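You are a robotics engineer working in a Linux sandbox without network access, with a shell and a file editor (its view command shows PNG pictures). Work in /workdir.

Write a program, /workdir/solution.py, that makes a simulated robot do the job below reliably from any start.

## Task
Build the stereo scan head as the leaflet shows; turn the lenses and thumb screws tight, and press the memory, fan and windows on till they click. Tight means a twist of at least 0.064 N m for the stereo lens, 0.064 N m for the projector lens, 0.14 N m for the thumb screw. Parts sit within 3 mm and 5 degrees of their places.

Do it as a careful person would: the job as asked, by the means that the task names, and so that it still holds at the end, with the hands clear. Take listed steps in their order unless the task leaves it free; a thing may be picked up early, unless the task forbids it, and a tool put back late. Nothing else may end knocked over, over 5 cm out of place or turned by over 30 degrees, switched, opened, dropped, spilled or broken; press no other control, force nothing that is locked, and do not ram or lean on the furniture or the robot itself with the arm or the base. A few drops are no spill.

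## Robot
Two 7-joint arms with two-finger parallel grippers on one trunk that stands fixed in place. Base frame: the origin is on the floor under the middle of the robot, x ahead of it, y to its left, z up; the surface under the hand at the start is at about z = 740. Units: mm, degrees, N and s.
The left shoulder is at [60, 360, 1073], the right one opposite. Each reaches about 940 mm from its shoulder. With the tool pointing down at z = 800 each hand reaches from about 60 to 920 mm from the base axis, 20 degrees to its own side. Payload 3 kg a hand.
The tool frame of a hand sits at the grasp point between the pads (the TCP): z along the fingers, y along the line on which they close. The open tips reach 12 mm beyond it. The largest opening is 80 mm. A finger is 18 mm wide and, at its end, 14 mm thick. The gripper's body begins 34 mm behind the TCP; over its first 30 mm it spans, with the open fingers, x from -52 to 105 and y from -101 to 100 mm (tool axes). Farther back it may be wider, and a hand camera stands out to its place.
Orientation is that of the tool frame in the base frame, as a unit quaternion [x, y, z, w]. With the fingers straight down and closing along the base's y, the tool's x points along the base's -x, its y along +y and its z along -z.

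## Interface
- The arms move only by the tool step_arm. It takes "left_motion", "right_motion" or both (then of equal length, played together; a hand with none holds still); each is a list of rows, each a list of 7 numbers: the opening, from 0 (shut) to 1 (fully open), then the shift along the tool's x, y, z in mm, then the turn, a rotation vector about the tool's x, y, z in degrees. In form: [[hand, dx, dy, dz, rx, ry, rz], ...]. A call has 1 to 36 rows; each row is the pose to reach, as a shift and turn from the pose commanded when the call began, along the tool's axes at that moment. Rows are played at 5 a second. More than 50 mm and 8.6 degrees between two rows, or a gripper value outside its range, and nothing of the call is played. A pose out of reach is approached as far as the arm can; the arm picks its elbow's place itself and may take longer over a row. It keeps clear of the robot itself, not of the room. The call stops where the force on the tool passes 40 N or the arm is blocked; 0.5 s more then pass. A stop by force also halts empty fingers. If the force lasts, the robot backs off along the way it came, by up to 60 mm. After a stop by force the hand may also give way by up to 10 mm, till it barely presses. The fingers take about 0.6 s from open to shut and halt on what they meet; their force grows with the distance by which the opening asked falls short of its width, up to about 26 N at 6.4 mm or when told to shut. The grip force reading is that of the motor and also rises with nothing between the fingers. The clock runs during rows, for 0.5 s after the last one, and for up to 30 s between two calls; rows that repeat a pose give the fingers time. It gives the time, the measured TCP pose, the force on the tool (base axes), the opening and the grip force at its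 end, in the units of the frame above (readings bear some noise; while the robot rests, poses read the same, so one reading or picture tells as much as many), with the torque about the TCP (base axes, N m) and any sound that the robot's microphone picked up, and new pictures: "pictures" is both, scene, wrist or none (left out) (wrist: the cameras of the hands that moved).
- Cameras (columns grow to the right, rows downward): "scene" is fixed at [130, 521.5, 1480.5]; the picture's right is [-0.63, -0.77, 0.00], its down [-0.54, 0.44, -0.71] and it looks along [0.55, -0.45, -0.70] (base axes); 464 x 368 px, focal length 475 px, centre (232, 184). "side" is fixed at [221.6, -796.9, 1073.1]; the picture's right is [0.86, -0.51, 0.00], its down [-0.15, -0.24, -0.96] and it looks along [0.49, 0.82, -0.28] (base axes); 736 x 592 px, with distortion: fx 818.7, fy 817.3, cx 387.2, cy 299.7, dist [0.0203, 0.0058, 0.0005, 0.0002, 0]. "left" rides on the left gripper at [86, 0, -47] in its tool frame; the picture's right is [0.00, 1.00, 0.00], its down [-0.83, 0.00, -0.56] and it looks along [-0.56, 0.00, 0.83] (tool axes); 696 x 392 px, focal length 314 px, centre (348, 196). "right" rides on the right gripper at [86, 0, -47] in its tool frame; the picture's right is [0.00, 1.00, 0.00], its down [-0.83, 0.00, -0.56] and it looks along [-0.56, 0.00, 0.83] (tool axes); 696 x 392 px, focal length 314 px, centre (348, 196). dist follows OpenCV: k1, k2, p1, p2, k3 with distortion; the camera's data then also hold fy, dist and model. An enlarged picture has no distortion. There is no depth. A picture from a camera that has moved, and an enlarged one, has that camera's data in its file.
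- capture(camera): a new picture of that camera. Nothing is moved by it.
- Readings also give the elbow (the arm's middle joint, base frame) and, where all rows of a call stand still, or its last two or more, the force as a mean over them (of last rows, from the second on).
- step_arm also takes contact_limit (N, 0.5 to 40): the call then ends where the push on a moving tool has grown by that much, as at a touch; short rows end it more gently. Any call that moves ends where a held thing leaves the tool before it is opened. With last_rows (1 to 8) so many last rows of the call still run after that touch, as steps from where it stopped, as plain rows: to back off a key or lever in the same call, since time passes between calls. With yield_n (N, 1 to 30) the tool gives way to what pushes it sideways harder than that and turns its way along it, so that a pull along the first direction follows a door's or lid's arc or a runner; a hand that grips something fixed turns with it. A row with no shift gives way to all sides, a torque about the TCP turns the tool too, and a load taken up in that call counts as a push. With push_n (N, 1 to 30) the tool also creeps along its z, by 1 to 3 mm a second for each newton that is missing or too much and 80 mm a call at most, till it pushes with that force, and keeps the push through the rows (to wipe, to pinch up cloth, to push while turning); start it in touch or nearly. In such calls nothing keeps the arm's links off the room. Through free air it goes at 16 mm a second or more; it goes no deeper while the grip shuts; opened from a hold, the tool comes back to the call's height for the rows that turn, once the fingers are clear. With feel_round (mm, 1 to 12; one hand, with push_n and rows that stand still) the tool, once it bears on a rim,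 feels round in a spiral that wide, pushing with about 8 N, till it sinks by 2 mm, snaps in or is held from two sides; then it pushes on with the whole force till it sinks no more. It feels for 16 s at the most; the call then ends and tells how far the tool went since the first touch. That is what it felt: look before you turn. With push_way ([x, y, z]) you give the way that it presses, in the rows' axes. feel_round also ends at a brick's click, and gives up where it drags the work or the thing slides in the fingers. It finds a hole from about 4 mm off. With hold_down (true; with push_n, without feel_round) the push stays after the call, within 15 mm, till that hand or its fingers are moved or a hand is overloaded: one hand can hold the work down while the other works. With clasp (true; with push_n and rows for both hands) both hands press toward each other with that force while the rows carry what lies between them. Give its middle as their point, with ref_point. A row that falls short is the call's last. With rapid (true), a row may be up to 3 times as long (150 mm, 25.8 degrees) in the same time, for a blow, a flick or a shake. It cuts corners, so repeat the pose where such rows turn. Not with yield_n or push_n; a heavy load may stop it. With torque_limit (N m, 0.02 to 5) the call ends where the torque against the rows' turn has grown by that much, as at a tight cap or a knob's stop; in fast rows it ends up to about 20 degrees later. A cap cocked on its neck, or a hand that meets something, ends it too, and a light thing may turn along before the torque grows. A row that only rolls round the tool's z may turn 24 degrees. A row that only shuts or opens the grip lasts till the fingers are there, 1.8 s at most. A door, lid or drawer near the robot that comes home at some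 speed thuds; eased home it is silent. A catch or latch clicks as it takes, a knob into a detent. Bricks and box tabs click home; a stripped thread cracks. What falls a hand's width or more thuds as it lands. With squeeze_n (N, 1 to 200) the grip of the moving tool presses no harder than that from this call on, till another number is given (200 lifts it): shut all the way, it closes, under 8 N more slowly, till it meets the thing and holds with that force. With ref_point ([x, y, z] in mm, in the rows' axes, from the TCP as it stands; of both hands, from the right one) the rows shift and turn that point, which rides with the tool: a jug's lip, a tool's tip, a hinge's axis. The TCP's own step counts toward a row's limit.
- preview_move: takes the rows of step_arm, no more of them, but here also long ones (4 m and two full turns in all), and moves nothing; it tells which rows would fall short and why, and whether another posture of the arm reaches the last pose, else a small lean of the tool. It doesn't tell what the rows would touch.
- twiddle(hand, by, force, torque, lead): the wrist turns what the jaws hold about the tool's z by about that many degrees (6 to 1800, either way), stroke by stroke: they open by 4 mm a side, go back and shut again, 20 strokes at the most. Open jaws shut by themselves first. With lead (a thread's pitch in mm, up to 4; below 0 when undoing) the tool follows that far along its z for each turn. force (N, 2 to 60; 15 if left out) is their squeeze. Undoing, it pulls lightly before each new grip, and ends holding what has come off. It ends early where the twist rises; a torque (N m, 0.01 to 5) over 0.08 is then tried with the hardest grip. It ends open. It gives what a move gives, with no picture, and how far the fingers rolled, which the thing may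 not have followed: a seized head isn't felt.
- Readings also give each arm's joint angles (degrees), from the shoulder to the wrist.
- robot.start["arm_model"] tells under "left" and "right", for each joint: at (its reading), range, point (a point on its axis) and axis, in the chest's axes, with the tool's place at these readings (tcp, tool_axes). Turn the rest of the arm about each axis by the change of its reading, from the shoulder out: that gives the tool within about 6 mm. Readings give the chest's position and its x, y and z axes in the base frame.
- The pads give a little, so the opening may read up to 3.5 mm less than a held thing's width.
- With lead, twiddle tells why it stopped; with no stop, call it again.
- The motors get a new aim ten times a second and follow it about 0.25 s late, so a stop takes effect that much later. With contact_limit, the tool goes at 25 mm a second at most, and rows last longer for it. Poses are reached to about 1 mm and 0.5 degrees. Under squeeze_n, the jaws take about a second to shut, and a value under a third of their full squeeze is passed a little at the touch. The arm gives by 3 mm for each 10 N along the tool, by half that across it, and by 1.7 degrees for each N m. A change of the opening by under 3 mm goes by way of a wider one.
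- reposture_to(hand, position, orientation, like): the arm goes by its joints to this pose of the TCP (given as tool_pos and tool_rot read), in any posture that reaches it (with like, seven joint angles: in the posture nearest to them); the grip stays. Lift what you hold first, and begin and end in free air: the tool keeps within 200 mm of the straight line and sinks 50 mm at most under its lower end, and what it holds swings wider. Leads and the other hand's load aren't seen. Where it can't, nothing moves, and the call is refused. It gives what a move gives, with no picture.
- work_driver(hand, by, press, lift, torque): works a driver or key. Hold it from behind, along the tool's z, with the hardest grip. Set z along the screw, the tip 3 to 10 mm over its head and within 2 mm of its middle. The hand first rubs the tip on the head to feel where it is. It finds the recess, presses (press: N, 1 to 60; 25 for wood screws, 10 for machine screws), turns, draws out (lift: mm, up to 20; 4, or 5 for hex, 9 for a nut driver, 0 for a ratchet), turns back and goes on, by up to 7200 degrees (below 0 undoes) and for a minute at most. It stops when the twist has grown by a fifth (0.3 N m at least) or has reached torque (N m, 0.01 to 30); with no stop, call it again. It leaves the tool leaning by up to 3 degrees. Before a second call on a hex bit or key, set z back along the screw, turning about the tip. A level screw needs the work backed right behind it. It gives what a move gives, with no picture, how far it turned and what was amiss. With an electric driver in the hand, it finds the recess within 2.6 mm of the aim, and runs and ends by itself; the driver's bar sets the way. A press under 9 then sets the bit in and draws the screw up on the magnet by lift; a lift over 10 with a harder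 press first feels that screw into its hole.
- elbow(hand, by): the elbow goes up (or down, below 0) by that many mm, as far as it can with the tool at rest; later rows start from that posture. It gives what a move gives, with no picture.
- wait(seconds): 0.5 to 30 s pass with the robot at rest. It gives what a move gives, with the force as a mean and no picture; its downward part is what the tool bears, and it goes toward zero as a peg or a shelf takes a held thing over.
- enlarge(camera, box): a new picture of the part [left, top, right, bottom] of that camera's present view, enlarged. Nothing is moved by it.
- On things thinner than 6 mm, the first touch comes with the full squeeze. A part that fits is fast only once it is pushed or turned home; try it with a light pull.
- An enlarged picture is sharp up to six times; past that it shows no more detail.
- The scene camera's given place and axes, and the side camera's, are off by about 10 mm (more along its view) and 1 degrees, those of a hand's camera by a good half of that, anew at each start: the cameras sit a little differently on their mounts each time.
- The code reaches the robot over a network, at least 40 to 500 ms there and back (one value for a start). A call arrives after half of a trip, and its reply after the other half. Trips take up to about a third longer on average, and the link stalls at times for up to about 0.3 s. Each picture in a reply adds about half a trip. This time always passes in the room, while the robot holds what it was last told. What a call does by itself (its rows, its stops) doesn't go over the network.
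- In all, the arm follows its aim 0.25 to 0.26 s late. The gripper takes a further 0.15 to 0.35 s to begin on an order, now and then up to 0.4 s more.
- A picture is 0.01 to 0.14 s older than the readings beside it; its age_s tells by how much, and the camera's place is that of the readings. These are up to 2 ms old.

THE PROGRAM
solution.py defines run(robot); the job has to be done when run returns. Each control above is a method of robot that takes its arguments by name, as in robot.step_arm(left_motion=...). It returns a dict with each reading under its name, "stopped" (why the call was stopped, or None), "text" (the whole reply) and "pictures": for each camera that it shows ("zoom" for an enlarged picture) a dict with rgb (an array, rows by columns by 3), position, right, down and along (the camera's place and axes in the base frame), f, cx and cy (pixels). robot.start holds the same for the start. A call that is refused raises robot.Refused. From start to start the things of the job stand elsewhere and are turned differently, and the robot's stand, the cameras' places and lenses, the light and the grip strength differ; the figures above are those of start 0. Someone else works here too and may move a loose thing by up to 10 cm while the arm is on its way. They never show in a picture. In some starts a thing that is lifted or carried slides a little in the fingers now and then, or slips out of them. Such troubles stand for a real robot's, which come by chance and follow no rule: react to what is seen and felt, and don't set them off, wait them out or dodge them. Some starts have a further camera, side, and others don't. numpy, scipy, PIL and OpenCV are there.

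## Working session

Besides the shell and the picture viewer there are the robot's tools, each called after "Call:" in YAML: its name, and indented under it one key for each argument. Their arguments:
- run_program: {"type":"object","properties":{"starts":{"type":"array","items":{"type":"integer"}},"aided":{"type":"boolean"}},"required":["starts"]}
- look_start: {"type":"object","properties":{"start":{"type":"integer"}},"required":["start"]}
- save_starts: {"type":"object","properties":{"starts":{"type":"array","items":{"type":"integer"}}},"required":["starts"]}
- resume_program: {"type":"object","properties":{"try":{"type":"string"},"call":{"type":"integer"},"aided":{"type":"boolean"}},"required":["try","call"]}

Start 0 reads:
clock: 0.0
left_tool_pos: [496.4, 161.6, 1066.3]
left_tool_rot: [0.0, 1.0, 0.0, 0.0]
left_wrist_force: [-0.7, -0.9, -0.4]
left_wrist_torque: [0.04, 0.01, 0.01]
left_width: 80.0
left_gripper_force: 0.1
left_joint angles: [18.4, -11.3, 5.8, 132.1, 1.3, 59.2, 23.4]
left_elbow: [72.6, 345.5, 1399.0]
right_tool_pos: [598.1, -220.4, 1035.5]
right_tool_rot: [0.0, 1.0, 0.0, 0.0]
right_wrist_force: [-1.0, 0.3, -0.3]
right_wrist_torque: [-0.01, 0.02, 0.02]
right_width: 79.8
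right_gripper_force: 0.0
right_joint angles: [9.5, 3.5, 5.2, 119.7, -0.4, 56.9, 14.8]
right_elbow: [162.1, -338.3, 1381.0]
chest position: [0.2, 0.3, 1073.2]
chest axes: [[1.0, -0.0004, 0.0], [0.0004, 1.0, 0.0], [0.0, 0.0, 1.0]]
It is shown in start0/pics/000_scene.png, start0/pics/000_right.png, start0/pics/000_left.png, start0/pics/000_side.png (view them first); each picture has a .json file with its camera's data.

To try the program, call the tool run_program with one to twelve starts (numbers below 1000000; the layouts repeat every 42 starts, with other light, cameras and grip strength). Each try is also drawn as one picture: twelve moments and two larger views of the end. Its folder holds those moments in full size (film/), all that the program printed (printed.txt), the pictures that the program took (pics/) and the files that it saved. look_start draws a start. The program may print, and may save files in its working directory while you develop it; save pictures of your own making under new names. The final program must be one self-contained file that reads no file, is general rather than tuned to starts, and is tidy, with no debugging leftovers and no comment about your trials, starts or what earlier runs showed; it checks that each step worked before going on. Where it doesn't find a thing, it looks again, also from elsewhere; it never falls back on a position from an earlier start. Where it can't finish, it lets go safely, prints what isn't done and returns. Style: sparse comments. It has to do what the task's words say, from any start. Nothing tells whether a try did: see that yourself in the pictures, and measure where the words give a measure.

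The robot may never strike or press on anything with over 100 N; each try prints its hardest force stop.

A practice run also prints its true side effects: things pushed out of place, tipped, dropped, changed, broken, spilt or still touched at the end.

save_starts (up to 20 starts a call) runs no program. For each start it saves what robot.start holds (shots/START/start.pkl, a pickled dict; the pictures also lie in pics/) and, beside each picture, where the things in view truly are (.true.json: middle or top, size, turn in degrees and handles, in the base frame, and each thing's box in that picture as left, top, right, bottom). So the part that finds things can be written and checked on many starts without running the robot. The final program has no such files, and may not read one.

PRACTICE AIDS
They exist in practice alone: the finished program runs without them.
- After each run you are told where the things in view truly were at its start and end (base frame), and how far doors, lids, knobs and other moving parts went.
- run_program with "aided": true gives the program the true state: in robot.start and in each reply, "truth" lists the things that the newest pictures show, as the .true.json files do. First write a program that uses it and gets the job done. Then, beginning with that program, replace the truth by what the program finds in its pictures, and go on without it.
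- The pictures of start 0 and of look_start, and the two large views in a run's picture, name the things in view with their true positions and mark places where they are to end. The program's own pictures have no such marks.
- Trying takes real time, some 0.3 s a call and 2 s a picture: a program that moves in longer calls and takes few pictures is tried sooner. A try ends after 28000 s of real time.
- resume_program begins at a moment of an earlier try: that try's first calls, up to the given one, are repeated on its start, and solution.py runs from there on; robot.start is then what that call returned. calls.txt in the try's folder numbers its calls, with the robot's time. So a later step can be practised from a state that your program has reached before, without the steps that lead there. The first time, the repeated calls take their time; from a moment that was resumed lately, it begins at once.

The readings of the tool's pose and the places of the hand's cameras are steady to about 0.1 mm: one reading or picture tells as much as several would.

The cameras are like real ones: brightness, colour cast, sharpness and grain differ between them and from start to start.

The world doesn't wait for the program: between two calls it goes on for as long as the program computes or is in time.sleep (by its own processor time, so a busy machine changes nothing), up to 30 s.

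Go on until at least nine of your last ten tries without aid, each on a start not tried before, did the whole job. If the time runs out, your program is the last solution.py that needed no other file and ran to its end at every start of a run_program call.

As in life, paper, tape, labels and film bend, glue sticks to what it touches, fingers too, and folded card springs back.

```bash
cd /workdir; ls -laR . | head -60; for f in start0/pics/*.json; do echo $f; cat $f; echo; done; nproc; free -g; python3 -V
```

```text
.:
total 16
drwxr-xr-x  4 agent agent 4096 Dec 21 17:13 .
drwxr-xr-x 22 root  root  4096 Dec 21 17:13 ..
drwxr-xr-x  2 agent agent 4096 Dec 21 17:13 pics
drwxr-xr-x  3 agent agent 4096 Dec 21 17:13 start0

./pics:
total 8
drwxr-xr-x 2 agent agent 4096 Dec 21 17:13 .
drwxr-xr-x 4 agent agent 4096 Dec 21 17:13 ..

./start0:
total 12
drwxr-xr-x 3 agent agent 4096 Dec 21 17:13 .
drwxr-xr-x 4 agent agent 4096 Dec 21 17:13 ..
drwxr-xr-x 2 agent agent 4096 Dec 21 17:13 pics

./start0/pics:
total 1544
drwxr-xr-x 2 agent agent   4096 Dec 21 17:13 .
drwxr-xr-x 3 agent agent   4096 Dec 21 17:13 ..
-rw-r--r-- 1 agent agent    194 Jan  1  1970 000_left.json
-rw-r--r-- 1 agent agent 363987 Jan  1  1970 000_left.png
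-rw-r--r-- 1 agent agent    195 Jan  1  1970 000_right.json
-rw-r--r-- 1 agent agent 350089 Jan  1  1970 000_right.png
-rw-r--r-- 1 agent agent    196 Jan  1  1970 000_scene.json
-rw-r--r-- 1 agent agent 265914 Jan  1  1970 000_scene.png
-rw-r--r-- 1 agent agent    274 Jan  1  1970 000_side.json
-rw-r--r-- 1 agent agent 572337 Jan  1  1970 000_side.png
start0/pics/000_left.json
{"position": [410.1, 162.0, 1114.9], "right": [0.0007, 1.0, 0.0002], "down": [0.8264, -0.0006, 0.5631], "along": [0.5631, -0.0002, -0.8264], "f": 314.2, "cx": 348.0, "cy": 196.0, "age_s": 0.126}
start0/pics/000_right.json
{"position": [512.3, -220.5, 1083.3], "right": [0.0008, 1.0, 0.0001], "down": [0.8266, -0.0007, 0.5628], "along": [0.5628, -0.0004, -0.8266], "f": 314.2, "cx": 348.0, "cy": 196.0, "age_s": 0.102}
start0/pics/000_scene.json
{"position": [130.0, 521.5, 1480.5], "right": [-0.6347, -0.7728, 0.0], "down": [-0.5406, 0.444, -0.7146], "along": [0.5522, -0.4536, -0.6995], "f": 474.7, "cx": 232.0, "cy": 184.0, "age_s": 0.116}
start0/pics/000_side.json
{"position": [221.6, -796.9, 1073.1], "right": [0.8576, -0.5143, 0.0], "down": [-0.1452, -0.2422, -0.9593], "along": [0.4933, 0.8227, -0.2824], "f": 818.7, "cx": 387.2, "cy": 299.7, "fy": 817.3, "dist": [0.0203, 0.0058, 0.0005, 0.0002, 0], "model": "radial", "age_s": 0.124}
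2
               total        used        free      shared  buff/cache   available
Mem:               3           0           3           0           0           3
Swap:              0           0           0
Python 3.13.15
```

View /workdir/start0/pics/000_scene.png

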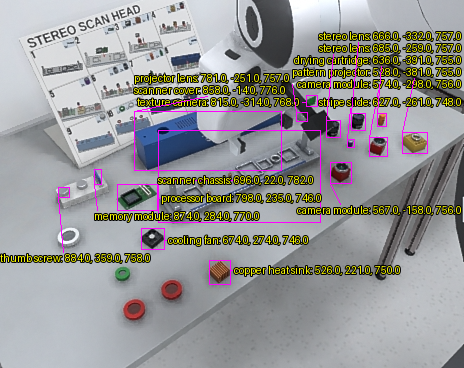

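View /workdir/start0/pics/000_right.png

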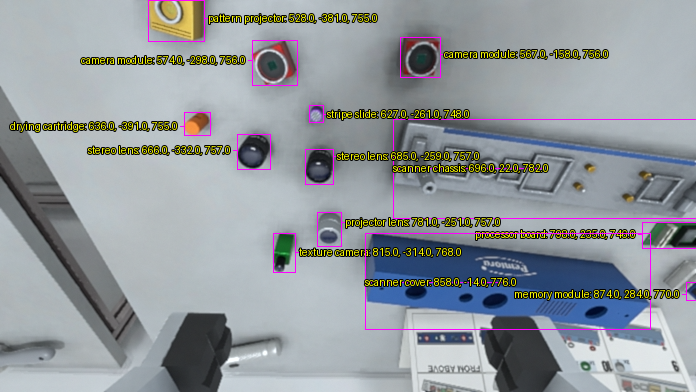

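View /workdir/start0/pics/000_left.png

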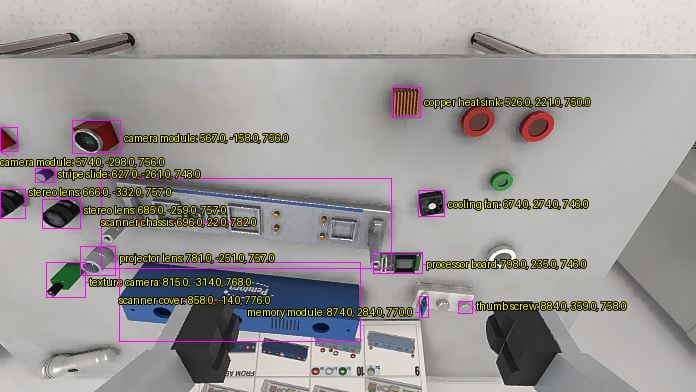

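View /workdir/start0/pics/000_side.png

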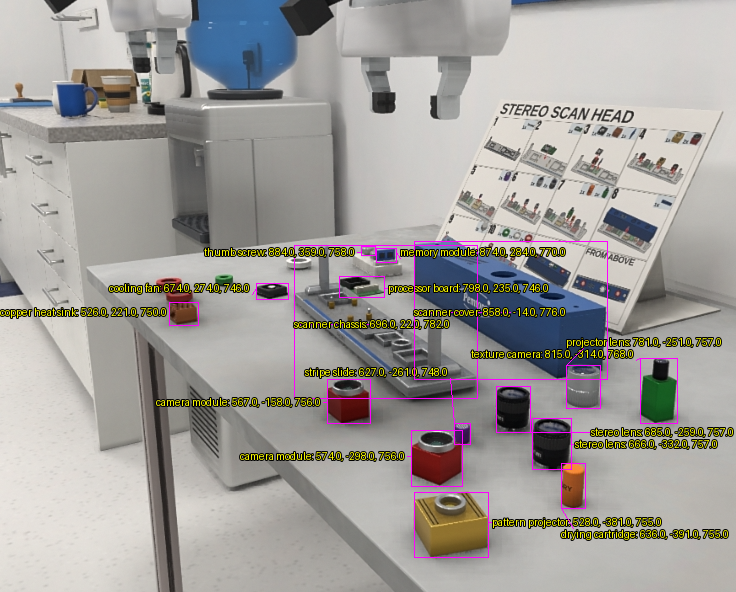

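Call:
save_starts:
  starts: [0,1,2,3,4,5,6,7,8,9,10,11,12,13,14,15,16,17,18,19]

```text
shots/0: start.pkl, pics/000_scene.true.json, pics/000_right.true.json, pics/000_left.true.json, pics/000_side.true.json
shots/1: start.pkl, pics/000_scene.true.json, pics/000_right.true.json, pics/000_left.true.json, pics/000_side.true.json
shots/2: start.pkl, pics/000_scene.true.json, pics/000_right.true.json, pics/000_left.true.json, pics/000_side.true.json
shots/3: start.pkl, pics/000_scene.true.json, pics/000_right.true.json, pics/000_left.true.json, pics/000_side.true.json
shots/4: start.pkl, pics/000_scene.true.json, pics/000_right.true.json, pics/000_left.true.json, pics/000_side.true.json
shots/5: start.pkl, pics/000_scene.true.json, pics/000_right.true.json, pics/000_left.true.json, pics/000_side.true.json
shots/6: start.pkl, pics/000_scene.true.json, pics/000_right.true.json, pics/000_left.true.json, pics/000_side.true.json
shots/7: start.pkl, pics/000_scene.true.json, pics/000_right.true.json, pics/000_left.true.json, pics/000_side.true.json
shots/8: start.pkl, pics/000_scene.true.json, pics/000_right.true.json, pics/000_left.true.json, pics/000_side.true.json
shots/9: start.pkl, pics/000_scene.true.json, pics/000_right.true.json, pics/000_left.true.json, pics/000_side.true.json
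shots/10: start.pkl, pics/000_scene.true.json, pics/000_right.true.json, pics/000_left.true.json, pics/000_side.true.json
shots/11: start.pkl, pics/000_scene.true.json, pics/000_right.true.json, pics/000_left.true.json, pics/000_side.true.json
shots/12: start.pkl, pics/000_scene.true.json, pics/000_right.true.json, pics/000_left.true.json, pics/000_side.true.json
shots/13: start.pkl, pics/000_scene.true.json, pics/000_right.true.json, pics/000_left.true.json, pics/000_side.true.json
shots/14: start.pkl, pics/000_scene.true.json, pics/000_right.true.json, pics/000_left.true.json, pics/000_side.true.json
shots/15: start.pkl, pics/000_scene.true.json, pics/000_right.true.json, pics/000_left.true.json, pics/000_side.true.json
shots/16: start.pkl, pics/000_scene.true.json, pics/000_right.true.json, pics/000_left.true.json, pics/000_side.true.json
shots/17: start.pkl, pics/000_scene.true.json, pics/000_right.true.json, pics/000_left.true.json, pics/000_side.true.json
shots/18: start.pkl, pics/000_scene.true.json, pics/000_right.true.json, pics/000_left.true.json, pics/000_side.true.json
shots/19: start.pkl, pics/000_scene.true.json, pics/000_right.true.json, pics/000_left.true.json, pics/000_side.true.json
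```

```bash
cd /workdir; ls -R shots | head -40; cat shots/0/pics/*scene*.true.json; pip list 2>/dev/null
```

```text
shots:
0
1
10
11
12
13
14
15
16
17
18
19
2
3
4
5
6
7
8
9

shots/0:
pics
start.pkl

shots/0/pics:
000_left.json
000_left.png
000_left.true.json
000_right.json
000_right.png
000_right.true.json
000_scene.json
000_scene.png
000_scene.true.json
000_side.json
000_side.png
000_side.true.json

{"time_s": 0.0, "things": [{"name": "scanner chassis", "centre": [696.0, 22.0, 782.0], "size": [380.0, 78.0, 84.0], "yaw": -97.0, "tilt": 0, "foot_top_z": [740.0, 824.0], "box": [158, 130, 320, 222]}, {"name": "processor board", "centre": [798.0, 235.0, 746.0], "size": [78.0, 42.0, 11.0], "yaw": -90.0, "tilt": 0, "foot_top_z": [740.0, 751.0], "box": [117, 184, 157, 210]}, {"name": "copper heat sink", "centre": [526.0, 221.0, 750.0], "size": [28.0, 28.0, 20.0], "yaw": -88.0, "tilt": 0, "foot_top_z": [740.0, 760.0], "box": [209, 260, 230, 284]}, {"name": "camera module", "centre": [567.0, -158.0, 756.0], "size": [30.0, 30.0, 32.0], "yaw": -91.0, "tilt": 0, "foot_top_z": [740.0, 772.0], "box": [330, 162, 351, 183]}, {"name": "camera module", "centre": [574.0, -298.0, 756.0], "size": [30.0, 30.0, 32.0], "yaw": -72.0, "tilt": 0, "foot_top_z": [740.0, 772.0], "box": [369, 137, 387, 156]}, {"name": "pattern projector", "centre": [528.0, -381.0, 755.0], "size": [38.0, 42.0, 30.0], "yaw": -105.0, "tilt": 0, "foot_top_z": [740.0, 770.0], "box": [402, 132, 427, 153]}, {"name": "stripe slide", "centre": [627.0, -261.0, 748.0], "size": [14.0, 14.0, 15.0], "yaw": -71.0, "tilt": 0, "foot_top_z": [740.0, 755.0], "box": [347, 139, 354, 147]}, {"name": "texture camera", "centre": [815.0, -314.0, 768.0], "size": [22.0, 22.0, 57.0], "yaw": -99.0, "tilt": 0, "foot_top_z": [740.0, 797.0], "box":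 [306, 95, 317, 106]}, {"name": "drying cartridge", "centre": [636.0, -391.0, 755.0], "size": [16.0, 16.0, 30.0], "yaw": -91.0, "tilt": 0, "foot_top_z": [740.0, 770.0], "box": [377, 113, 386, 126]}, {"name": "scanner cover", "centre": [858.0, -14.0, 776.0], "size": [369.0, 58.0, 73.0], "yaw": -99.0, "tilt": 0, "foot_top_z": [740.0, 813.0], "box": [134, 111, 281, 170]}, {"name": "cooling fan", "centre": [674.0, 274.0, 746.0], "size": [33.0, 33.0, 13.0], "yaw": -79.0, "tilt": 0, "foot_top_z": [740.0, 753.0], "box": [141, 228, 164, 249]}, {"name": "memory module", "centre": [874.0, 284.0, 770.0], "size": [3.0, 32.0, 24.0], "yaw": -98.0, "tilt": 0, "foot_top_z": [758.0, 782.0], "box": [94, 169, 101, 184]}, {"name": "stereo lens", "centre": [685.0, -259.0, 757.0], "size": [30.0, 29.0, 34.0], "yaw": -107.0, "tilt": 0, "foot_top_z": [740.0, 774.0], "box": [326, 120, 340, 137]}, {"name": "stereo lens", "centre": [666.0, -332.0, 757.0], "size": [30.0, 29.0, 34.0], "yaw": -110.0, "tilt": 0, "foot_top_z": [740.0, 774.0], "box": [351, 113, 365, 130]}, {"name": "projector lens", "centre": [781.0, -251.0, 757.0], "size": [31.0, 31.0, 34.0], "yaw": -111.0, "tilt": 0, "foot_top_z": [740.0, 774.0], "box": [296, 112, 307, 121]}, {"name": "thumb screw", "centre": [884.0, 359.0, 758.0], "size": [22.0, 21.0, 26.0], "yaw": -98.0, "tilt": 0, "foot_top_z": [745.0, 771.0], "box": [58, 187, 69, 197]}]}
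```

```bash
cd /workdir; python3 -c "
import pickle, numpy, scipy, cv2, PIL
print(numpy.__version__, scipy.__version__, cv2.__version__, PIL.__version__)
s=pickle.load(open('shots/0/start.pkl','rb'))
for k,v in s.items():
    if k=='pictures':
        for c,p in v.items(): print(c,{a:(b if a!='rgb' else b.shape) for a,b in p.items()})
    else: print(k, repr(v))
"; python3 -c "
import json,glob
for s in range(20):
    th={}
    for f in glob.glob(f'shots/{s}/pics/*.true.json'):
        for t in json.load(open(f))['things']:
            th[(t['name'],tuple(t['centre']))]=t
    print('---',s,len(th))
    if s<3:
      for k,t in sorted(th.items()): print({a:b for a,b in t.items() if a!='box'})
"; python3 -c "import matplotlib; print(matplotlib.__version__)"; python3 -c "import torch"; python3 -c "import numba"; which gcc g++ cc
```

```text
2.3.5 1.16.1 4.12.0 12.3.0
stopped None
text 'clock: 0.0\nleft_tool_pos: [496.4, 161.6, 1066.3]\nleft_tool_rot: [0.0, 1.0, 0.0, 0.0]\nleft_wrist_force: [-0.7, -0.9, -0.4]\nleft_wrist_torque: [0.04, 0.01, 0.01]\nleft_width: 80.0\nleft_gripper_force: 0.1\nleft_joint angles: [18.4, -11.3, 5.8, 132.1, 1.3, 59.2, 23.4]\nleft_elbow: [72.6, 345.5, 1399.0]\nright_tool_pos: [598.1, -220.4, 1035.5]\nright_tool_rot: [0.0, 1.0, 0.0, 0.0]\nright_wrist_force: [-1.0, 0.3, -0.3]\nright_wrist_torque: [-0.01, 0.02, 0.02]\nright_width: 79.8\nright_gripper_force: 0.0\nright_joint angles: [9.5, 3.5, 5.2, 119.7, -0.4, 56.9, 14.8]\nright_elbow: [162.1, -338.3, 1381.0]\nchest position: [0.2, 0.3, 1073.2]\nchest axes: [[1.0, -0.0004, 0.0], [0.0004, 1.0, 0.0], [0.0, 0.0, 1.0]]'
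clock 0.0
left_tool_pos [496.4, 161.6, 1066.3]
left_tool_rot [0.0, 1.0, 0.0, 0.0]
left_wrist_force [-0.7, -0.9, -0.4]
left_wrist_torque [0.04, 0.01, 0.01]
left_width 80.0
left_gripper_force 0.1
left_joint angles [18.4, -11.3, 5.8, 132.1, 1.3, 59.2, 23.4]
left_elbow [72.6, 345.5, 1399.0]
right_tool_pos [598.1, -220.4, 1035.5]
right_tool_rot [0.0, 1.0, 0.0, 0.0]
right_wrist_force [-1.0, 0.3, -0.3]
right_wrist_torque [-0.01, 0.02, 0.02]
right_width 79.8
right_gripper_force 0.0
right_joint angles [9.5, 3.5, 5.2, 119.7, -0.4, 56.9, 14.8]
right_elbow [162.1, -338.3, 1381.0]
chest position [0.2, 0.3, 1073.2]
chest axes [[1.0, -0.0004, 0.0], [0.0004, 1.0, 0.0], [0.0, 0.0, 1.0]]
scene {'position': array([ 130. ,  521.5, 1480.5]), 'right': array([-0.6347, -0.7728,  0.    ]), 'down': array([-0.5406,  0.444 , -0.7146]), 'along': array([ 0.5522, -0.4536, -0.6995]), 'f': 474.7, 'cx': 232.0, 'cy': 184.0, 'age_s': 0.116, 'rgb': (368, 464, 3)}
right {'position': array([ 512.3, -220.5, 1083.3]), 'right': array([8.e-04, 1.e+00, 1.e-04]), 'down': array([ 8.266e-01, -7.000e-04,  5.628e-01]), 'along': array([ 5.628e-01, -4.000e-04, -8.266e-01]), 'f': 314.2, 'cx': 348.0, 'cy': 196.0, 'age_s': 0.102, 'rgb': (392, 696, 3)}
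left {'position': array([ 410.1,  162. , 1114.9]), 'right': array([7.e-04, 1.e+00, 2.e-04]), 'down': array([ 8.264e-01, -6.000e-04,  5.631e-01]), 'along': array([ 5.631e-01, -2.000e-04, -8.264e-01]), 'f': 314.2, 'cx': 348.0, 'cy': 196.0, 'age_s': 0.126, 'rgb': (392, 696, 3)}
side {'position': array([ 221.6, -796.9, 1073.1]), 'right': array([ 0.8576, -0.5143,  0.    ]), 'down': array([-0.1452, -0.2422, -0.9593]), 'along': array([ 0.4933,  0.8227, -0.2824]), 'f': 818.7, 'cx': 387.2, 'cy': 299.7, 'fy': 817.3, 'dist': array([0.0203, 0.0058, 0.0005, 0.0002, 0.    ]), 'model': 'radial', 'age_s': 0.124, 'rgb': (592, 736, 3)}
arm_model {'left': {'at': [18.38, -11.34, 5.81, 132.08, 1.33, 59.21, 23.38], 'range': [[-164.0, 164.0], [-99.0, 99.0], [-164.0, 164.0], [6.0, 174.0], [-164.0, 164.0], [-33.0, 179.0], [-209.0, 119.0]], 'point': [[60.0, 360.0, 0.0], [60.0, 360.0, 0.0], [1.0, 379.6, 309.8], [74.7, 346.3, 326.0], [415.5, 196.8, 200.3], [415.5, 196.8, 200.3], [496.3, 161.8, 93.3]], 'axis': [[0.0, 0.0, -1.0], [0.3153, 0.949, 0.0], [0.1867, -0.062, -0.9805], [0.4079, 0.9128, 0.0199], [-0.7885, 0.3412, 0.5118], [0.3971, 0.9178, -0.0001], [-0.0001, 0.0001, 1.0]], 'slides': [False, False, False, False, False, False, False], 'tcp': [496.3, 161.8, -6.7], 'tool_axes': [[-1.0, 0.0004, -0.0001], [0.0004, 1.0, -0.0001], [0.0001, -0.0001, -1.0]]}, 'right': {'at': [9.47, 3.49, 5.16, 119.67, -0.38, 56.86, 14.84], 'range': [[-164.0, 164.0], [-99.0, 99.0], [-164.0, 164.0], [6.0, 174.0], [-164.0, 164.0], [-33.0, 179.0], [-209.0, 119.0]], 'point': [[60.0, -360.0, 0.0], [60.0, -360.0, 0.0], [79.0, -356.8, 315.4], [158.7, -336.0, 310.4], [513.2, -242.8, 169.5], [513.2, -242.8, 169.5], [598.3, -220.3, 62.5]], 'axis': [[0.0, 0.0, 1.0], [-0.1645, 0.9864, 0.0], [0.0601, 0.01, 0.9981], [-0.2523, 0.9676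, 0.0055], [0.8094, 0.2142, -0.5468], [-0.2558, 0.9667, 0.0], [-0.0001, 0.0, -1.0]], 'slides': [False, False, False, False, False, False, False], 'tcp': [598.3, -220.3, -37.5], 'tool_axes': [[-1.0, 0.0004, 0.0001], [0.0004, 1.0, 0.0], [-0.0001, 0.0, -1.0]]}}
--- 0 16
{'name': 'camera module', 'centre': [567.0, -158.0, 756.0], 'size': [30.0, 30.0, 32.0], 'yaw': -91.0, 'tilt': 0, 'foot_top_z': [740.0, 772.0]}
{'name': 'camera module', 'centre': [574.0, -298.0, 756.0], 'size': [30.0, 30.0, 32.0], 'yaw': -72.0, 'tilt': 0, 'foot_top_z': [740.0, 772.0]}
{'name': 'cooling fan', 'centre': [674.0, 274.0, 746.0], 'size': [33.0, 33.0, 13.0], 'yaw': -79.0, 'tilt': 0, 'foot_top_z': [740.0, 753.0]}
{'name': 'copper heat sink', 'centre': [526.0, 221.0, 750.0], 'size': [28.0, 28.0, 20.0], 'yaw': -88.0, 'tilt': 0, 'foot_top_z': [740.0, 760.0]}
{'name': 'drying cartridge', 'centre': [636.0, -391.0, 755.0], 'size': [16.0, 16.0, 30.0], 'yaw': -91.0, 'tilt': 0, 'foot_top_z': [740.0, 770.0]}
{'name': 'memory module', 'centre': [874.0, 284.0, 770.0], 'size': [3.0, 32.0, 24.0], 'yaw': -98.0, 'tilt': 0, 'foot_top_z': [758.0, 782.0]}
{'name': 'pattern projector', 'centre': [528.0, -381.0, 755.0], 'size': [38.0, 42.0, 30.0], 'yaw': -105.0, 'tilt': 0, 'foot_top_z': [740.0, 770.0]}
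{'name': 'processor board', 'centre': [798.0, 235.0, 746.0], 'size': [78.0, 42.0, 11.0], 'yaw': -90.0, 'tilt': 0, 'foot_top_z': [740.0, 751.0]}
{'name': 'projector lens', 'centre': [781.0, -251.0, 757.0], 'size': [31.0, 31.0, 34.0], 'yaw': -111.0, 'tilt': 0, 'foot_top_z': [740.0, 774.0]}
{'name': 'scanner chassis', 'centre': [696.0, 22.0, 782.0], 'size': [380.0, 78.0, 84.0], 'yaw': -97.0, 'tilt': 0, 'foot_top_z': [740.0, 824.0]}
{'name': 'scanner cover', 'centre': [858.0, -14.0, 776.0], 'size': [369.0, 58.0, 73.0], 'yaw': -99.0, 'tilt': 0, 'foot_top_z': [740.0, 813.0]}
{'name': 'stereo lens', 'centre': [666.0, -332.0, 757.0], 'size': [30.0, 29.0, 34.0], 'yaw': -110.0, 'tilt': 0, 'foot_top_z': [740.0, 774.0]}
{'name': 'stereo lens', 'centre': [685.0, -259.0, 757.0], 'size': [30.0, 29.0, 34.0], 'yaw': -107.0, 'tilt': 0, 'foot_top_z': [740.0, 774.0]}
{'name': 'stripe slide', 'centre': [627.0, -261.0, 748.0], 'size': [14.0, 14.0, 15.0], 'yaw': -71.0, 'tilt': 0, 'foot_top_z': [740.0, 755.0]}
{'name': 'texture camera', 'centre': [815.0, -314.0, 768.0], 'size': [22.0, 22.0, 57.0], 'yaw': -99.0, 'tilt': 0, 'foot_top_z': [740.0, 797.0]}
{'name': 'thumb screw', 'centre': [884.0, 359.0, 758.0], 'size': [22.0, 21.0, 26.0], 'yaw': -98.0, 'tilt': 0, 'foot_top_z': [745.0, 771.0]}
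--- 1 16
{'name': 'camera module', 'centre': [545.0, -341.0, 756.0], 'size': [30.0, 30.0, 32.0], 'yaw': -82.0, 'tilt': 0, 'foot_top_z': [740.0, 772.0]}
{'name': 'camera module', 'centre': [580.0, -262.0, 756.0], 'size': [30.0, 30.0, 32.0], 'yaw': -110.0, 'tilt': 0, 'foot_top_z': [740.0, 772.0]}
{'name': 'cooling fan', 'centre': [566.0, 277.0, 746.0], 'size': [33.0, 33.0, 13.0], 'yaw': -120.0, 'tilt': 0, 'foot_top_z': [740.0, 753.0]}
{'name': 'copper heat sink', 'centre': [571.0, 206.0, 750.0], 'size': [28.0, 28.0, 20.0], 'yaw': -76.0, 'tilt': 0, 'foot_top_z': [740.0, 760.0]}
{'name': 'drying cartridge', 'centre': [776.0, -395.0, 755.0], 'size': [16.0, 16.0, 30.0], 'yaw': -58.0, 'tilt': 0, 'foot_top_z': [740.0, 770.0]}
{'name': 'memory module', 'centre': [831.0, 279.0, 770.0], 'size': [3.0, 32.0, 24.0], 'yaw': -100.0, 'tilt': 0, 'foot_top_z': [758.0, 782.0]}
{'name': 'pattern projector', 'centre': [650.0, -434.0, 755.0], 'size': [38.0, 42.0, 30.0], 'yaw': -109.0, 'tilt': 0, 'foot_top_z': [740.0, 770.0]}
{'name': 'processor board', 'centre': [650.0, 308.0, 746.0], 'size': [78.0, 42.0, 11.0], 'yaw': -90.0, 'tilt': 0, 'foot_top_z': [740.0, 751.0]}
{'name': 'projector lens', 'centre': [605.0, -182.0, 757.0], 'size': [31.0, 31.0, 34.0], 'yaw': -51.0, 'tilt': 0, 'foot_top_z': [740.0, 774.0]}
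{'name': 'scanner chassis', 'centre': [694.0, 23.0, 782.0], 'size': [380.0, 78.0, 84.0], 'yaw': -87.0, 'tilt': 0, 'foot_top_z': [740.0, 824.0]}
{'name': 'scanner cover', 'centre': [826.0, 38.0, 776.0], 'size': [369.0, 58.0, 73.0], 'yaw': -87.0, 'tilt': 0, 'foot_top_z': [740.0, 813.0]}
{'name': 'stereo lens', 'centre': [732.0, -241.0, 757.0], 'size': [30.0, 29.0, 34.0], 'yaw': -96.0, 'tilt': 0, 'foot_top_z': [740.0, 774.0]}
{'name': 'stereo lens', 'centre': [784.0, -334.0, 757.0], 'size': [30.0, 29.0, 34.0], 'yaw': -61.0, 'tilt': 0, 'foot_top_z': [740.0, 774.0]}
{'name': 'stripe slide', 'centre': [731.0, -370.0, 748.0], 'size': [14.0, 14.0, 15.0], 'yaw': -107.0, 'tilt': 0, 'foot_top_z': [740.0, 755.0]}
{'name': 'texture camera', 'centre': [663.0, -286.0, 768.0], 'size': [22.0, 22.0, 57.0], 'yaw': -64.0, 'tilt': 0, 'foot_top_z': [740.0, 797.0]}
{'name': 'thumb screw', 'centre': [843.0, 353.0, 758.0], 'size': [22.0, 21.0, 26.0], 'yaw': -100.0, 'tilt': 0, 'foot_top_z': [745.0, 771.0]}
--- 2 16
{'name': 'camera module', 'centre': [518.0, -253.0, 756.0], 'size': [30.0, 30.0, 32.0], 'yaw': -96.0, 'tilt': 0, 'foot_top_z': [740.0, 772.0]}
{'name': 'camera module', 'centre': [529.0, -342.0, 756.0], 'size': [30.0, 30.0, 32.0], 'yaw': -69.0, 'tilt': 0, 'foot_top_z': [740.0, 772.0]}
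{'name': 'cooling fan', 'centre': [535.0, 280.0, 746.0], 'size': [33.0, 33.0, 13.0], 'yaw': -102.0, 'tilt': 0, 'foot_top_z': [740.0, 753.0]}
{'name': 'copper heat sink', 'centre': [545.0, 195.0, 750.0], 'size': [28.0, 28.0, 20.0], 'yaw': -72.0, 'tilt': 0, 'foot_top_z': [740.0, 760.0]}
{'name': 'drying cartridge', 'centre': [845.0, -297.0, 755.0], 'size': [16.0, 16.0, 30.0], 'yaw': -99.0, 'tilt': 0, 'foot_top_z': [740.0, 770.0]}
{'name': 'memory module', 'centre': [842.0, 254.0, 770.0], 'size': [3.0, 32.0, 24.0], 'yaw': -106.0, 'tilt': 0, 'foot_top_z': [758.0, 782.0]}
{'name': 'pattern projector', 'centre': [615.0, -393.0, 755.0], 'size': [38.0, 42.0, 30.0], 'yaw': -71.0, 'tilt': 0, 'foot_top_z': [740.0, 770.0]}
{'name': 'processor board', 'centre': [669.0, 277.0, 746.0], 'size': [78.0, 42.0, 11.0], 'yaw': -74.0, 'tilt': 0, 'foot_top_z': [740.0, 751.0]}
{'name': 'projector lens', 'centre': [782.0, -261.0, 757.0], 'size': [31.0, 31.0, 34.0], 'yaw': -82.0, 'tilt': 0, 'foot_top_z': [740.0, 774.0]}
{'name': 'scanner chassis', 'centre': [694.0, -20.0, 782.0], 'size': [380.0, 78.0, 84.0], 'yaw': -100.0, 'tilt': 0, 'foot_top_z': [740.0, 824.0]}
{'name': 'scanner cover', 'centre': [858.0, 14.0, 776.0], 'size': [369.0, 58.0, 73.0], 'yaw': -91.0, 'tilt': 0, 'foot_top_z': [740.0, 813.0]}
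{'name': 'stereo lens', 'centre': [552.0, -192.0, 757.0], 'size': [30.0, 29.0, 34.0], 'yaw': -99.0, 'tilt': 0, 'foot_top_z': [740.0, 774.0]}
{'name': 'stereo lens', 'centre': [659.0, -288.0, 757.0], 'size': [30.0, 29.0, 34.0], 'yaw': -96.0, 'tilt': 0, 'foot_top_z': [740.0, 774.0]}
{'name': 'stripe slide', 'centre': [577.0, -301.0, 748.0], 'size': [14.0, 14.0, 15.0], 'yaw': -106.0, 'tilt': 0, 'foot_top_z': [740.0, 755.0]}
{'name': 'texture camera', 'centre': [793.0, -340.0, 768.0], 'size': [22.0, 22.0, 57.0], 'yaw': -116.0, 'tilt': 0, 'foot_top_z': [740.0, 797.0]}
{'name': 'thumb screw', 'centre': [863.0, 327.0, 758.0], 'size': [22.0, 21.0, 26.0], 'yaw': -106.0, 'tilt': 0, 'foot_top_z': [745.0, 771.0]}
--- 3 16
--- 4 16
--- 5 16
--- 6 16
--- 7 16
--- 8 16
--- 9 16
--- 10 16
--- 11 16
--- 12 16
--- 13 16
--- 14 16
--- 15 16
--- 16 16
--- 17 16
--- 18 16
--- 19 16Traceback (most recent call last):
  File "<string>", line 1, in <module>
    import matplotlib; print(matplotlib.__version__)
    ^^^^^^^^^^^^^^^^^
ModuleNotFoundError: No module named 'matplotlib'
Traceback (most recent call last):
  File "<string>", line 1, in <module>
    import torch
ModuleNotFoundError: No module named 'torch'
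Traceback (most recent call last):
  File "<string>", line 1, in <module>
    import numba
ModuleNotFoundError: No module named 'numba'
which: no gcc in (/usr/local/sbin:/usr/local/bin:/usr/sbin:/usr/bin:/sbin:/bin)
which: no g++ in (/usr/local/sbin:/usr/local/bin:/usr/sbin:/usr/bin:/sbin:/bin)
which: no cc in (/usr/local/sbin:/usr/local/bin:/usr/sbin:/usr/bin:/sbin:/bin)
```

```bash
cd /workdir; python3 -c "
from PIL import Image
W=Image.new('RGB',(464*4,368*5))
for s in range(20):
    W.paste(Image.open(f'shots/{s}/pics/000_scene.png'),((s%4)*464,(s//4)*368))
W.save('/tmp/m.png')
"
```

```text
(no output)
```

View /tmp/m.png

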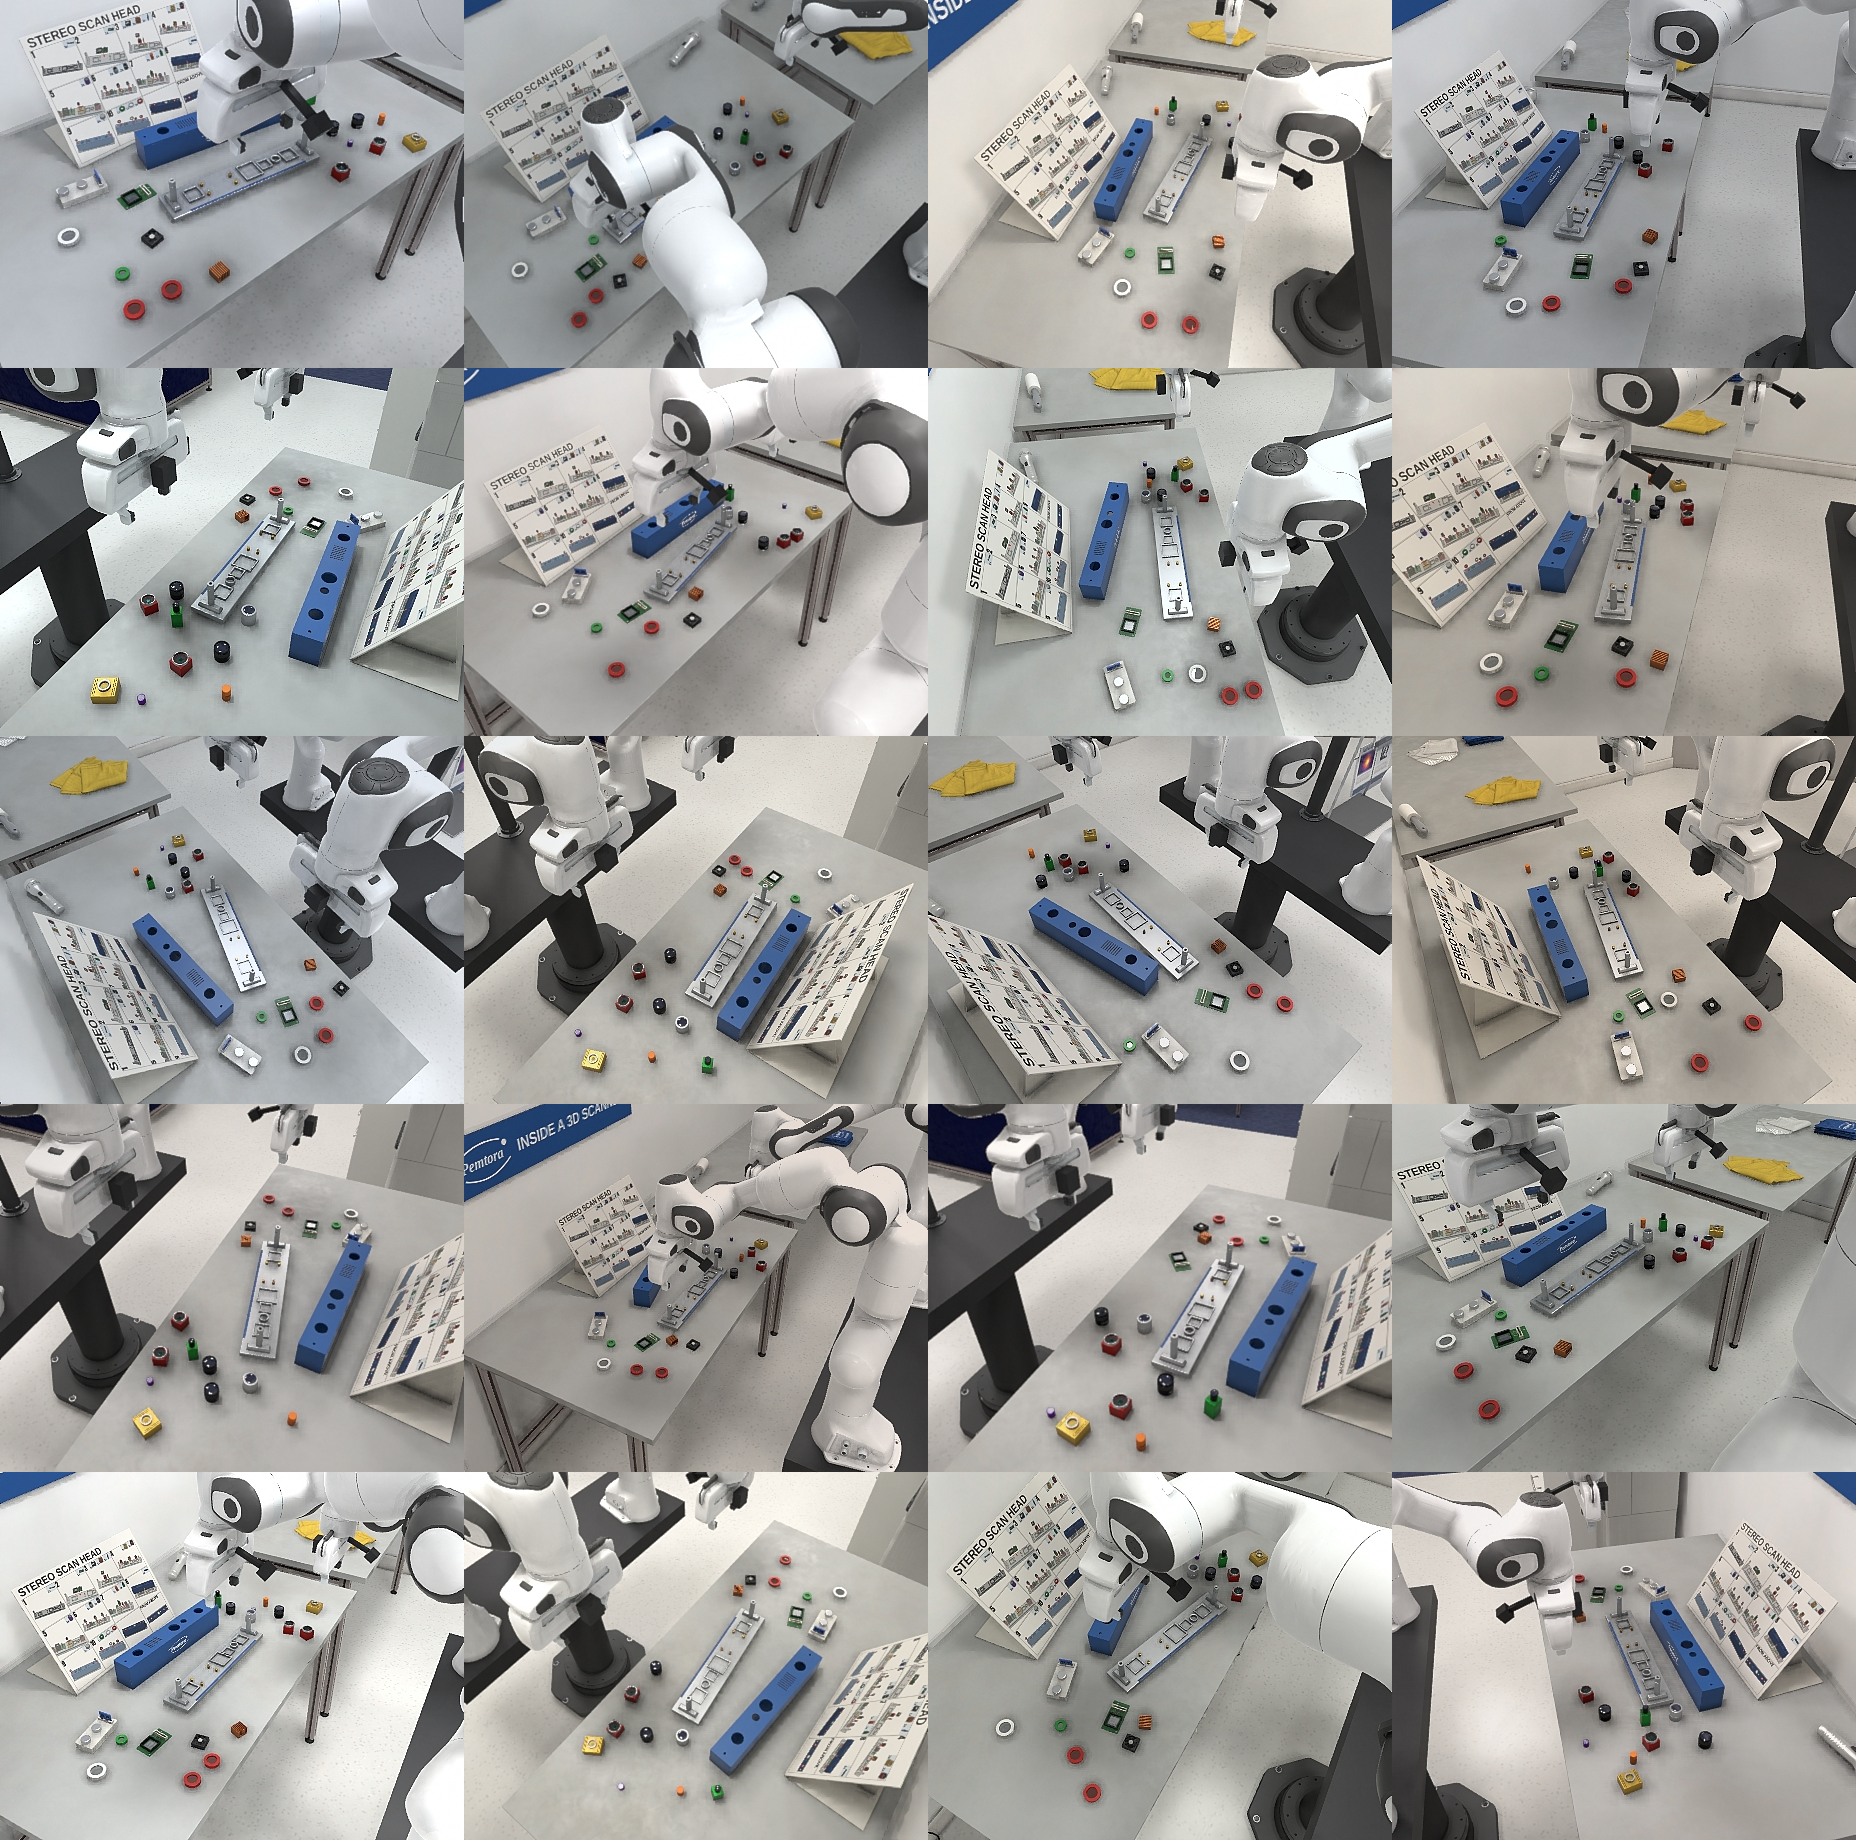

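```bash
mkdir -p /workdir/dev && cd /workdir && cat > dev/base.py <<'EOF'
import math
import pickle
import numpy as np
import cv2
from scipy.spatial.transform import Rotation as Rot

def down(yaw=0.0, pitch=0.0):
    return Rot.from_euler('z', yaw, degrees=True) * Rot.from_euler('y', 180 - pitch, degrees=True)

class Arm:
    def __init__(s, robot, side):
        s.robot, s.side = robot, side
        s.read(robot.start)
        s.p, s.R = s.mp.copy(), s.mR
        s.grip = min(1.0, robot.start[side + '_width'] / 80)
    def read(s, r):
        s.r = r
        s.mp = np.array(r[s.side + '_tool_pos'], float)
        s.mR = Rot.from_quat(r[s.side + '_tool_rot'])
    def go(s, p=None, R=None, grip=None, step=40, hold=0, **kw):
        p = s.p if p is None else np.array(p, float)
        R = s.R if R is None else R
        g = s.grip if grip is None else grip
        d = s.R.inv().apply(p - s.p)
        rv = (s.R.inv() * R).as_rotvec(degrees=True)
        n = max(1, int(math.ceil(max(np.linalg.norm(d) / step, np.linalg.norm(rv) / 8))))
        rows = [[g] + list(d * k / n) + list(rv * k / n) for k in range(1, n + 1)]
        rows += [rows[-1]] * hold
        r = s.robot.step_arm(**{s.side + '_motion': [[float(x) for x in w] for w in rows]}, **kw)
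        s.p, s.R, s.grip = p, R, g
        s.read(r)
        return r

def save(name, pic):
    cv2.imwrite(name + '.png', pic['rgb'][:, :, ::-1])
    pickle.dump(pic, open(name + '.pkl', 'wb'))
EOF
cat dev/base.py > solution.py; cat >> solution.py <<'EOF'

def run(robot):
    print(robot.start.keys())
    L, Rr = Arm(robot, 'left'), Arm(robot, 'right')
    r = Rr.go([560, -400, 1050], down())
    r = L.go([780, 0, 1000], down(-8, 25), hold=2, pictures='wrist')
    print(r['text']); print({k: v for k, v in r.items() if k not in ('text', 'pictures')})
    save('a0', r['pictures']['left'])
    z = robot.enlarge(camera='left', box=[100, 0, 600, 300])
    print(z['text']); print({k: v for k, v in z['pictures']['zoom'].items() if k != 'rgb'}, z['pictures']['zoom']['rgb'].shape)
    save('a1', z['pictures']['zoom'])
    for i in range(4):
        for j in range(2):
            z = robot.enlarge(camera='left', box=[120+i*116, 20+j*130, 120+i*116+140, 20+j*130+140])
            print(z['pictures']['zoom']['rgb'].shape, z.get('clock'))
EOF
```

```text
(no output)
```

Call:
run_program:
  starts: [0]
  aided: true

```text
start 0: the program ran to its end; ended at 9 s after 11 calls; force stops 0; side effects: none; picture: runs/002_start0/film.png
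truly, at the start (base frame, mm): scanner chassis middle [696.0, 22.0, 782.0], turned -97.0 degrees; processor board middle [798.0, 235.0, 746.0], turned -90.0 degrees; copper heat sink middle [526.0, 221.0, 750.0], turned -88.0 degrees; camera module middle [567.0, -158.0, 756.0], turned -91.0 degrees; camera module middle [574.0, -298.0, 756.0], turned -72.0 degrees; pattern projector middle [528.0, -381.0, 755.0], turned -105.0 degrees; stripe slide middle [627.0, -261.0, 748.0], turned -71.0 degrees; texture camera middle [815.0, -314.0, 768.0], turned -99.0 degrees; drying cartridge middle [636.0, -391.0, 755.0], turned -91.0 degrees; scanner cover middle [858.0, -14.0, 776.0], turned -99.0 degrees; cooling fan middle [674.0, 274.0, 746.0], turned -79.0 degrees; memory module middle [874.0, 284.0, 770.0], turned -98.0 degrees; stereo lens middle [685.0, -259.0, 757.0], turned -107.0 degrees; stereo lens middle [666.0, -332.0, 757.0], turned -110.0 degrees; projector lens middle [781.0, -251.0, 757.0], turned -111.0 degrees; thumb screw middle [884.0, 359.0, 758.0], turned -98.0 degrees
truly, at the end (base frame, mm): scanner chassis middle [696.0, 22.0, 782.0], turned -97.0 degrees; processor board middle [798.0, 235.0, 746.0], turned -90.0 degrees; copper heat sink middle [526.0, 221.0, 750.0], turned -88.0 degrees; camera module middle [567.0, -158.0, 756.0], turned -91.0 degrees; camera module middle [574.0, -298.0, 756.0], turned -72.0 degrees; pattern projector middle [528.0, -381.0, 755.0], turned -105.0 degrees; stripe slide middle [627.0, -261.0, 748.0], turned -71.0 degrees; texture camera middle [815.0, -314.0, 768.0], turned -99.0 degrees; drying cartridge middle [636.0, -391.0, 755.0], turned -91.0 degrees; scanner cover middle [858.0, -14.0, 776.0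], turned -99.0 degrees; cooling fan middle [674.0, 274.0, 746.0], turned -79.0 degrees; memory module middle [874.0, 284.0, 770.0], turned -98.0 degrees; stereo lens middle [685.0, -259.0, 757.0], turned -107.0 degrees; stereo lens middle [666.0, -332.0, 757.0], turned -110.0 degrees; projector lens middle [781.0, -251.0, 757.0], turned -111.0 degrees; thumb screw middle [884.0, 359.0, 758.0], turned -98.0 degrees
_top_z': [740.0, 751.0]}, {'name': 'copper heat sink', 'centre': [526.0, 221.0, 750.0], 'size': [28.0, 28.0, 20.0], 'yaw': -88.0, 'tilt': 0, 'foot_top_z': [740.0, 760.0]}, {'name': 'camera module', 'centre': [567.0, -158.0, 756.0], 'size': [30.0, 30.0, 32.0], 'yaw': -91.0, 'tilt': 0, 'foot_top_z': [740.0, 772.0]}, {'name': 'camera module', 'centre': [574.0, -298.0, 756.0], 'size': [30.0, 30.0, 32.0], 'yaw': -72.0, 'tilt': 0, 'foot_top_z': [740.0, 772.0]}, {'name': 'pattern projector', 'centre': [528.0, -381.0, 755.0], 'size': [38.0, 42.0, 30.0], 'yaw': -105.0, 'tilt': 0, 'foot_top_z': [740.0, 770.0]}, {'name': 'stripe slide', 'centre': [627.0, -261.0, 748.0], 'size': [14.0, 14.0, 15.0], 'yaw': -71.0, 'tilt': 0, 'foot_top_z': [740.0, 755.0]}, {'name': 'texture camera', 'centre': [815.0, -314.0, 768.0], 'size': [22.0, 22.0, 57.0], 'yaw': -99.0, 'tilt': 0, 'foot_top_z': [740.0, 797.0]}, {'name': 'drying cartridge', 'centre': [636.0, -391.0, 755.0], 'size': [16.0, 16.0, 30.0], 'yaw': -91.0, 'tilt': 0, 'foot_top_z': [740.0, 770.0]}, {'name': 'scanner cover', 'centre': [858.0, -14.0, 776.0], 'size': [369.0, 58.0, 73.0], 'yaw': -99.0, 'tilt': 0, 'foot_top_z': [740.0, 813.0]}, {'name': 'cooling fan', 'centre': [674.0, 274.0, 746.0], 'size': [33.0, 33.0, 13.0], 'yaw': -79.0, 'tilt': 0, 'foot_top_z': [740.0, 753.0]}, {'name': 'memory module', 'centre': [874.0, 284.0, 770.0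], 'size': [3.0, 32.0, 24.0], 'yaw': -98.0, 'tilt': 0, 'foot_top_z': [758.0, 782.0]}, {'name': 'stereo lens', 'centre': [685.0, -259.0, 757.0], 'size': [30.0, 29.0, 34.0], 'yaw': -107.0, 'tilt': 0, 'foot_top_z': [740.0, 774.0]}, {'name': 'stereo lens', 'centre': [666.0, -332.0, 757.0], 'size': [30.0, 29.0, 34.0], 'yaw': -110.0, 'tilt': 0, 'foot_top_z': [740.0, 774.0]}, {'name': 'projector lens', 'centre': [781.0, -251.0, 757.0], 'size': [31.0, 31.0, 34.0], 'yaw': -111.0, 'tilt': 0, 'foot_top_z': [740.0, 774.0]}, {'name': 'thumb screw', 'centre': [884.0, 359.0, 758.0], 'size': [22.0, 21.0, 26.0], 'yaw': -98.0, 'tilt': 0, 'foot_top_z': [745.0, 771.0]}]}
1.31 times; it has an f, cx and cy of its own
{'position': array([ 682.6,   13.3, 1010.6]), 'right': array([ 1.408e-01,  9.901e-01, -6.000e-04]), 'down': array([ 0.5062, -0.0715,  0.8595]), 'along': array([ 0.8509, -0.1213, -0.5111]), 'f': 410.5, 'cx': 345.4, 'cy': 256.1, 'age_s': 0.107} (392, 696, 3)
(392, 696, 3) None
(392, 696, 3) None
(392, 696, 3) None
(392, 696, 3) None
(392, 696, 3) None
(392, 696, 3) None
(392, 696, 3) None
(392, 696, 3) None
```

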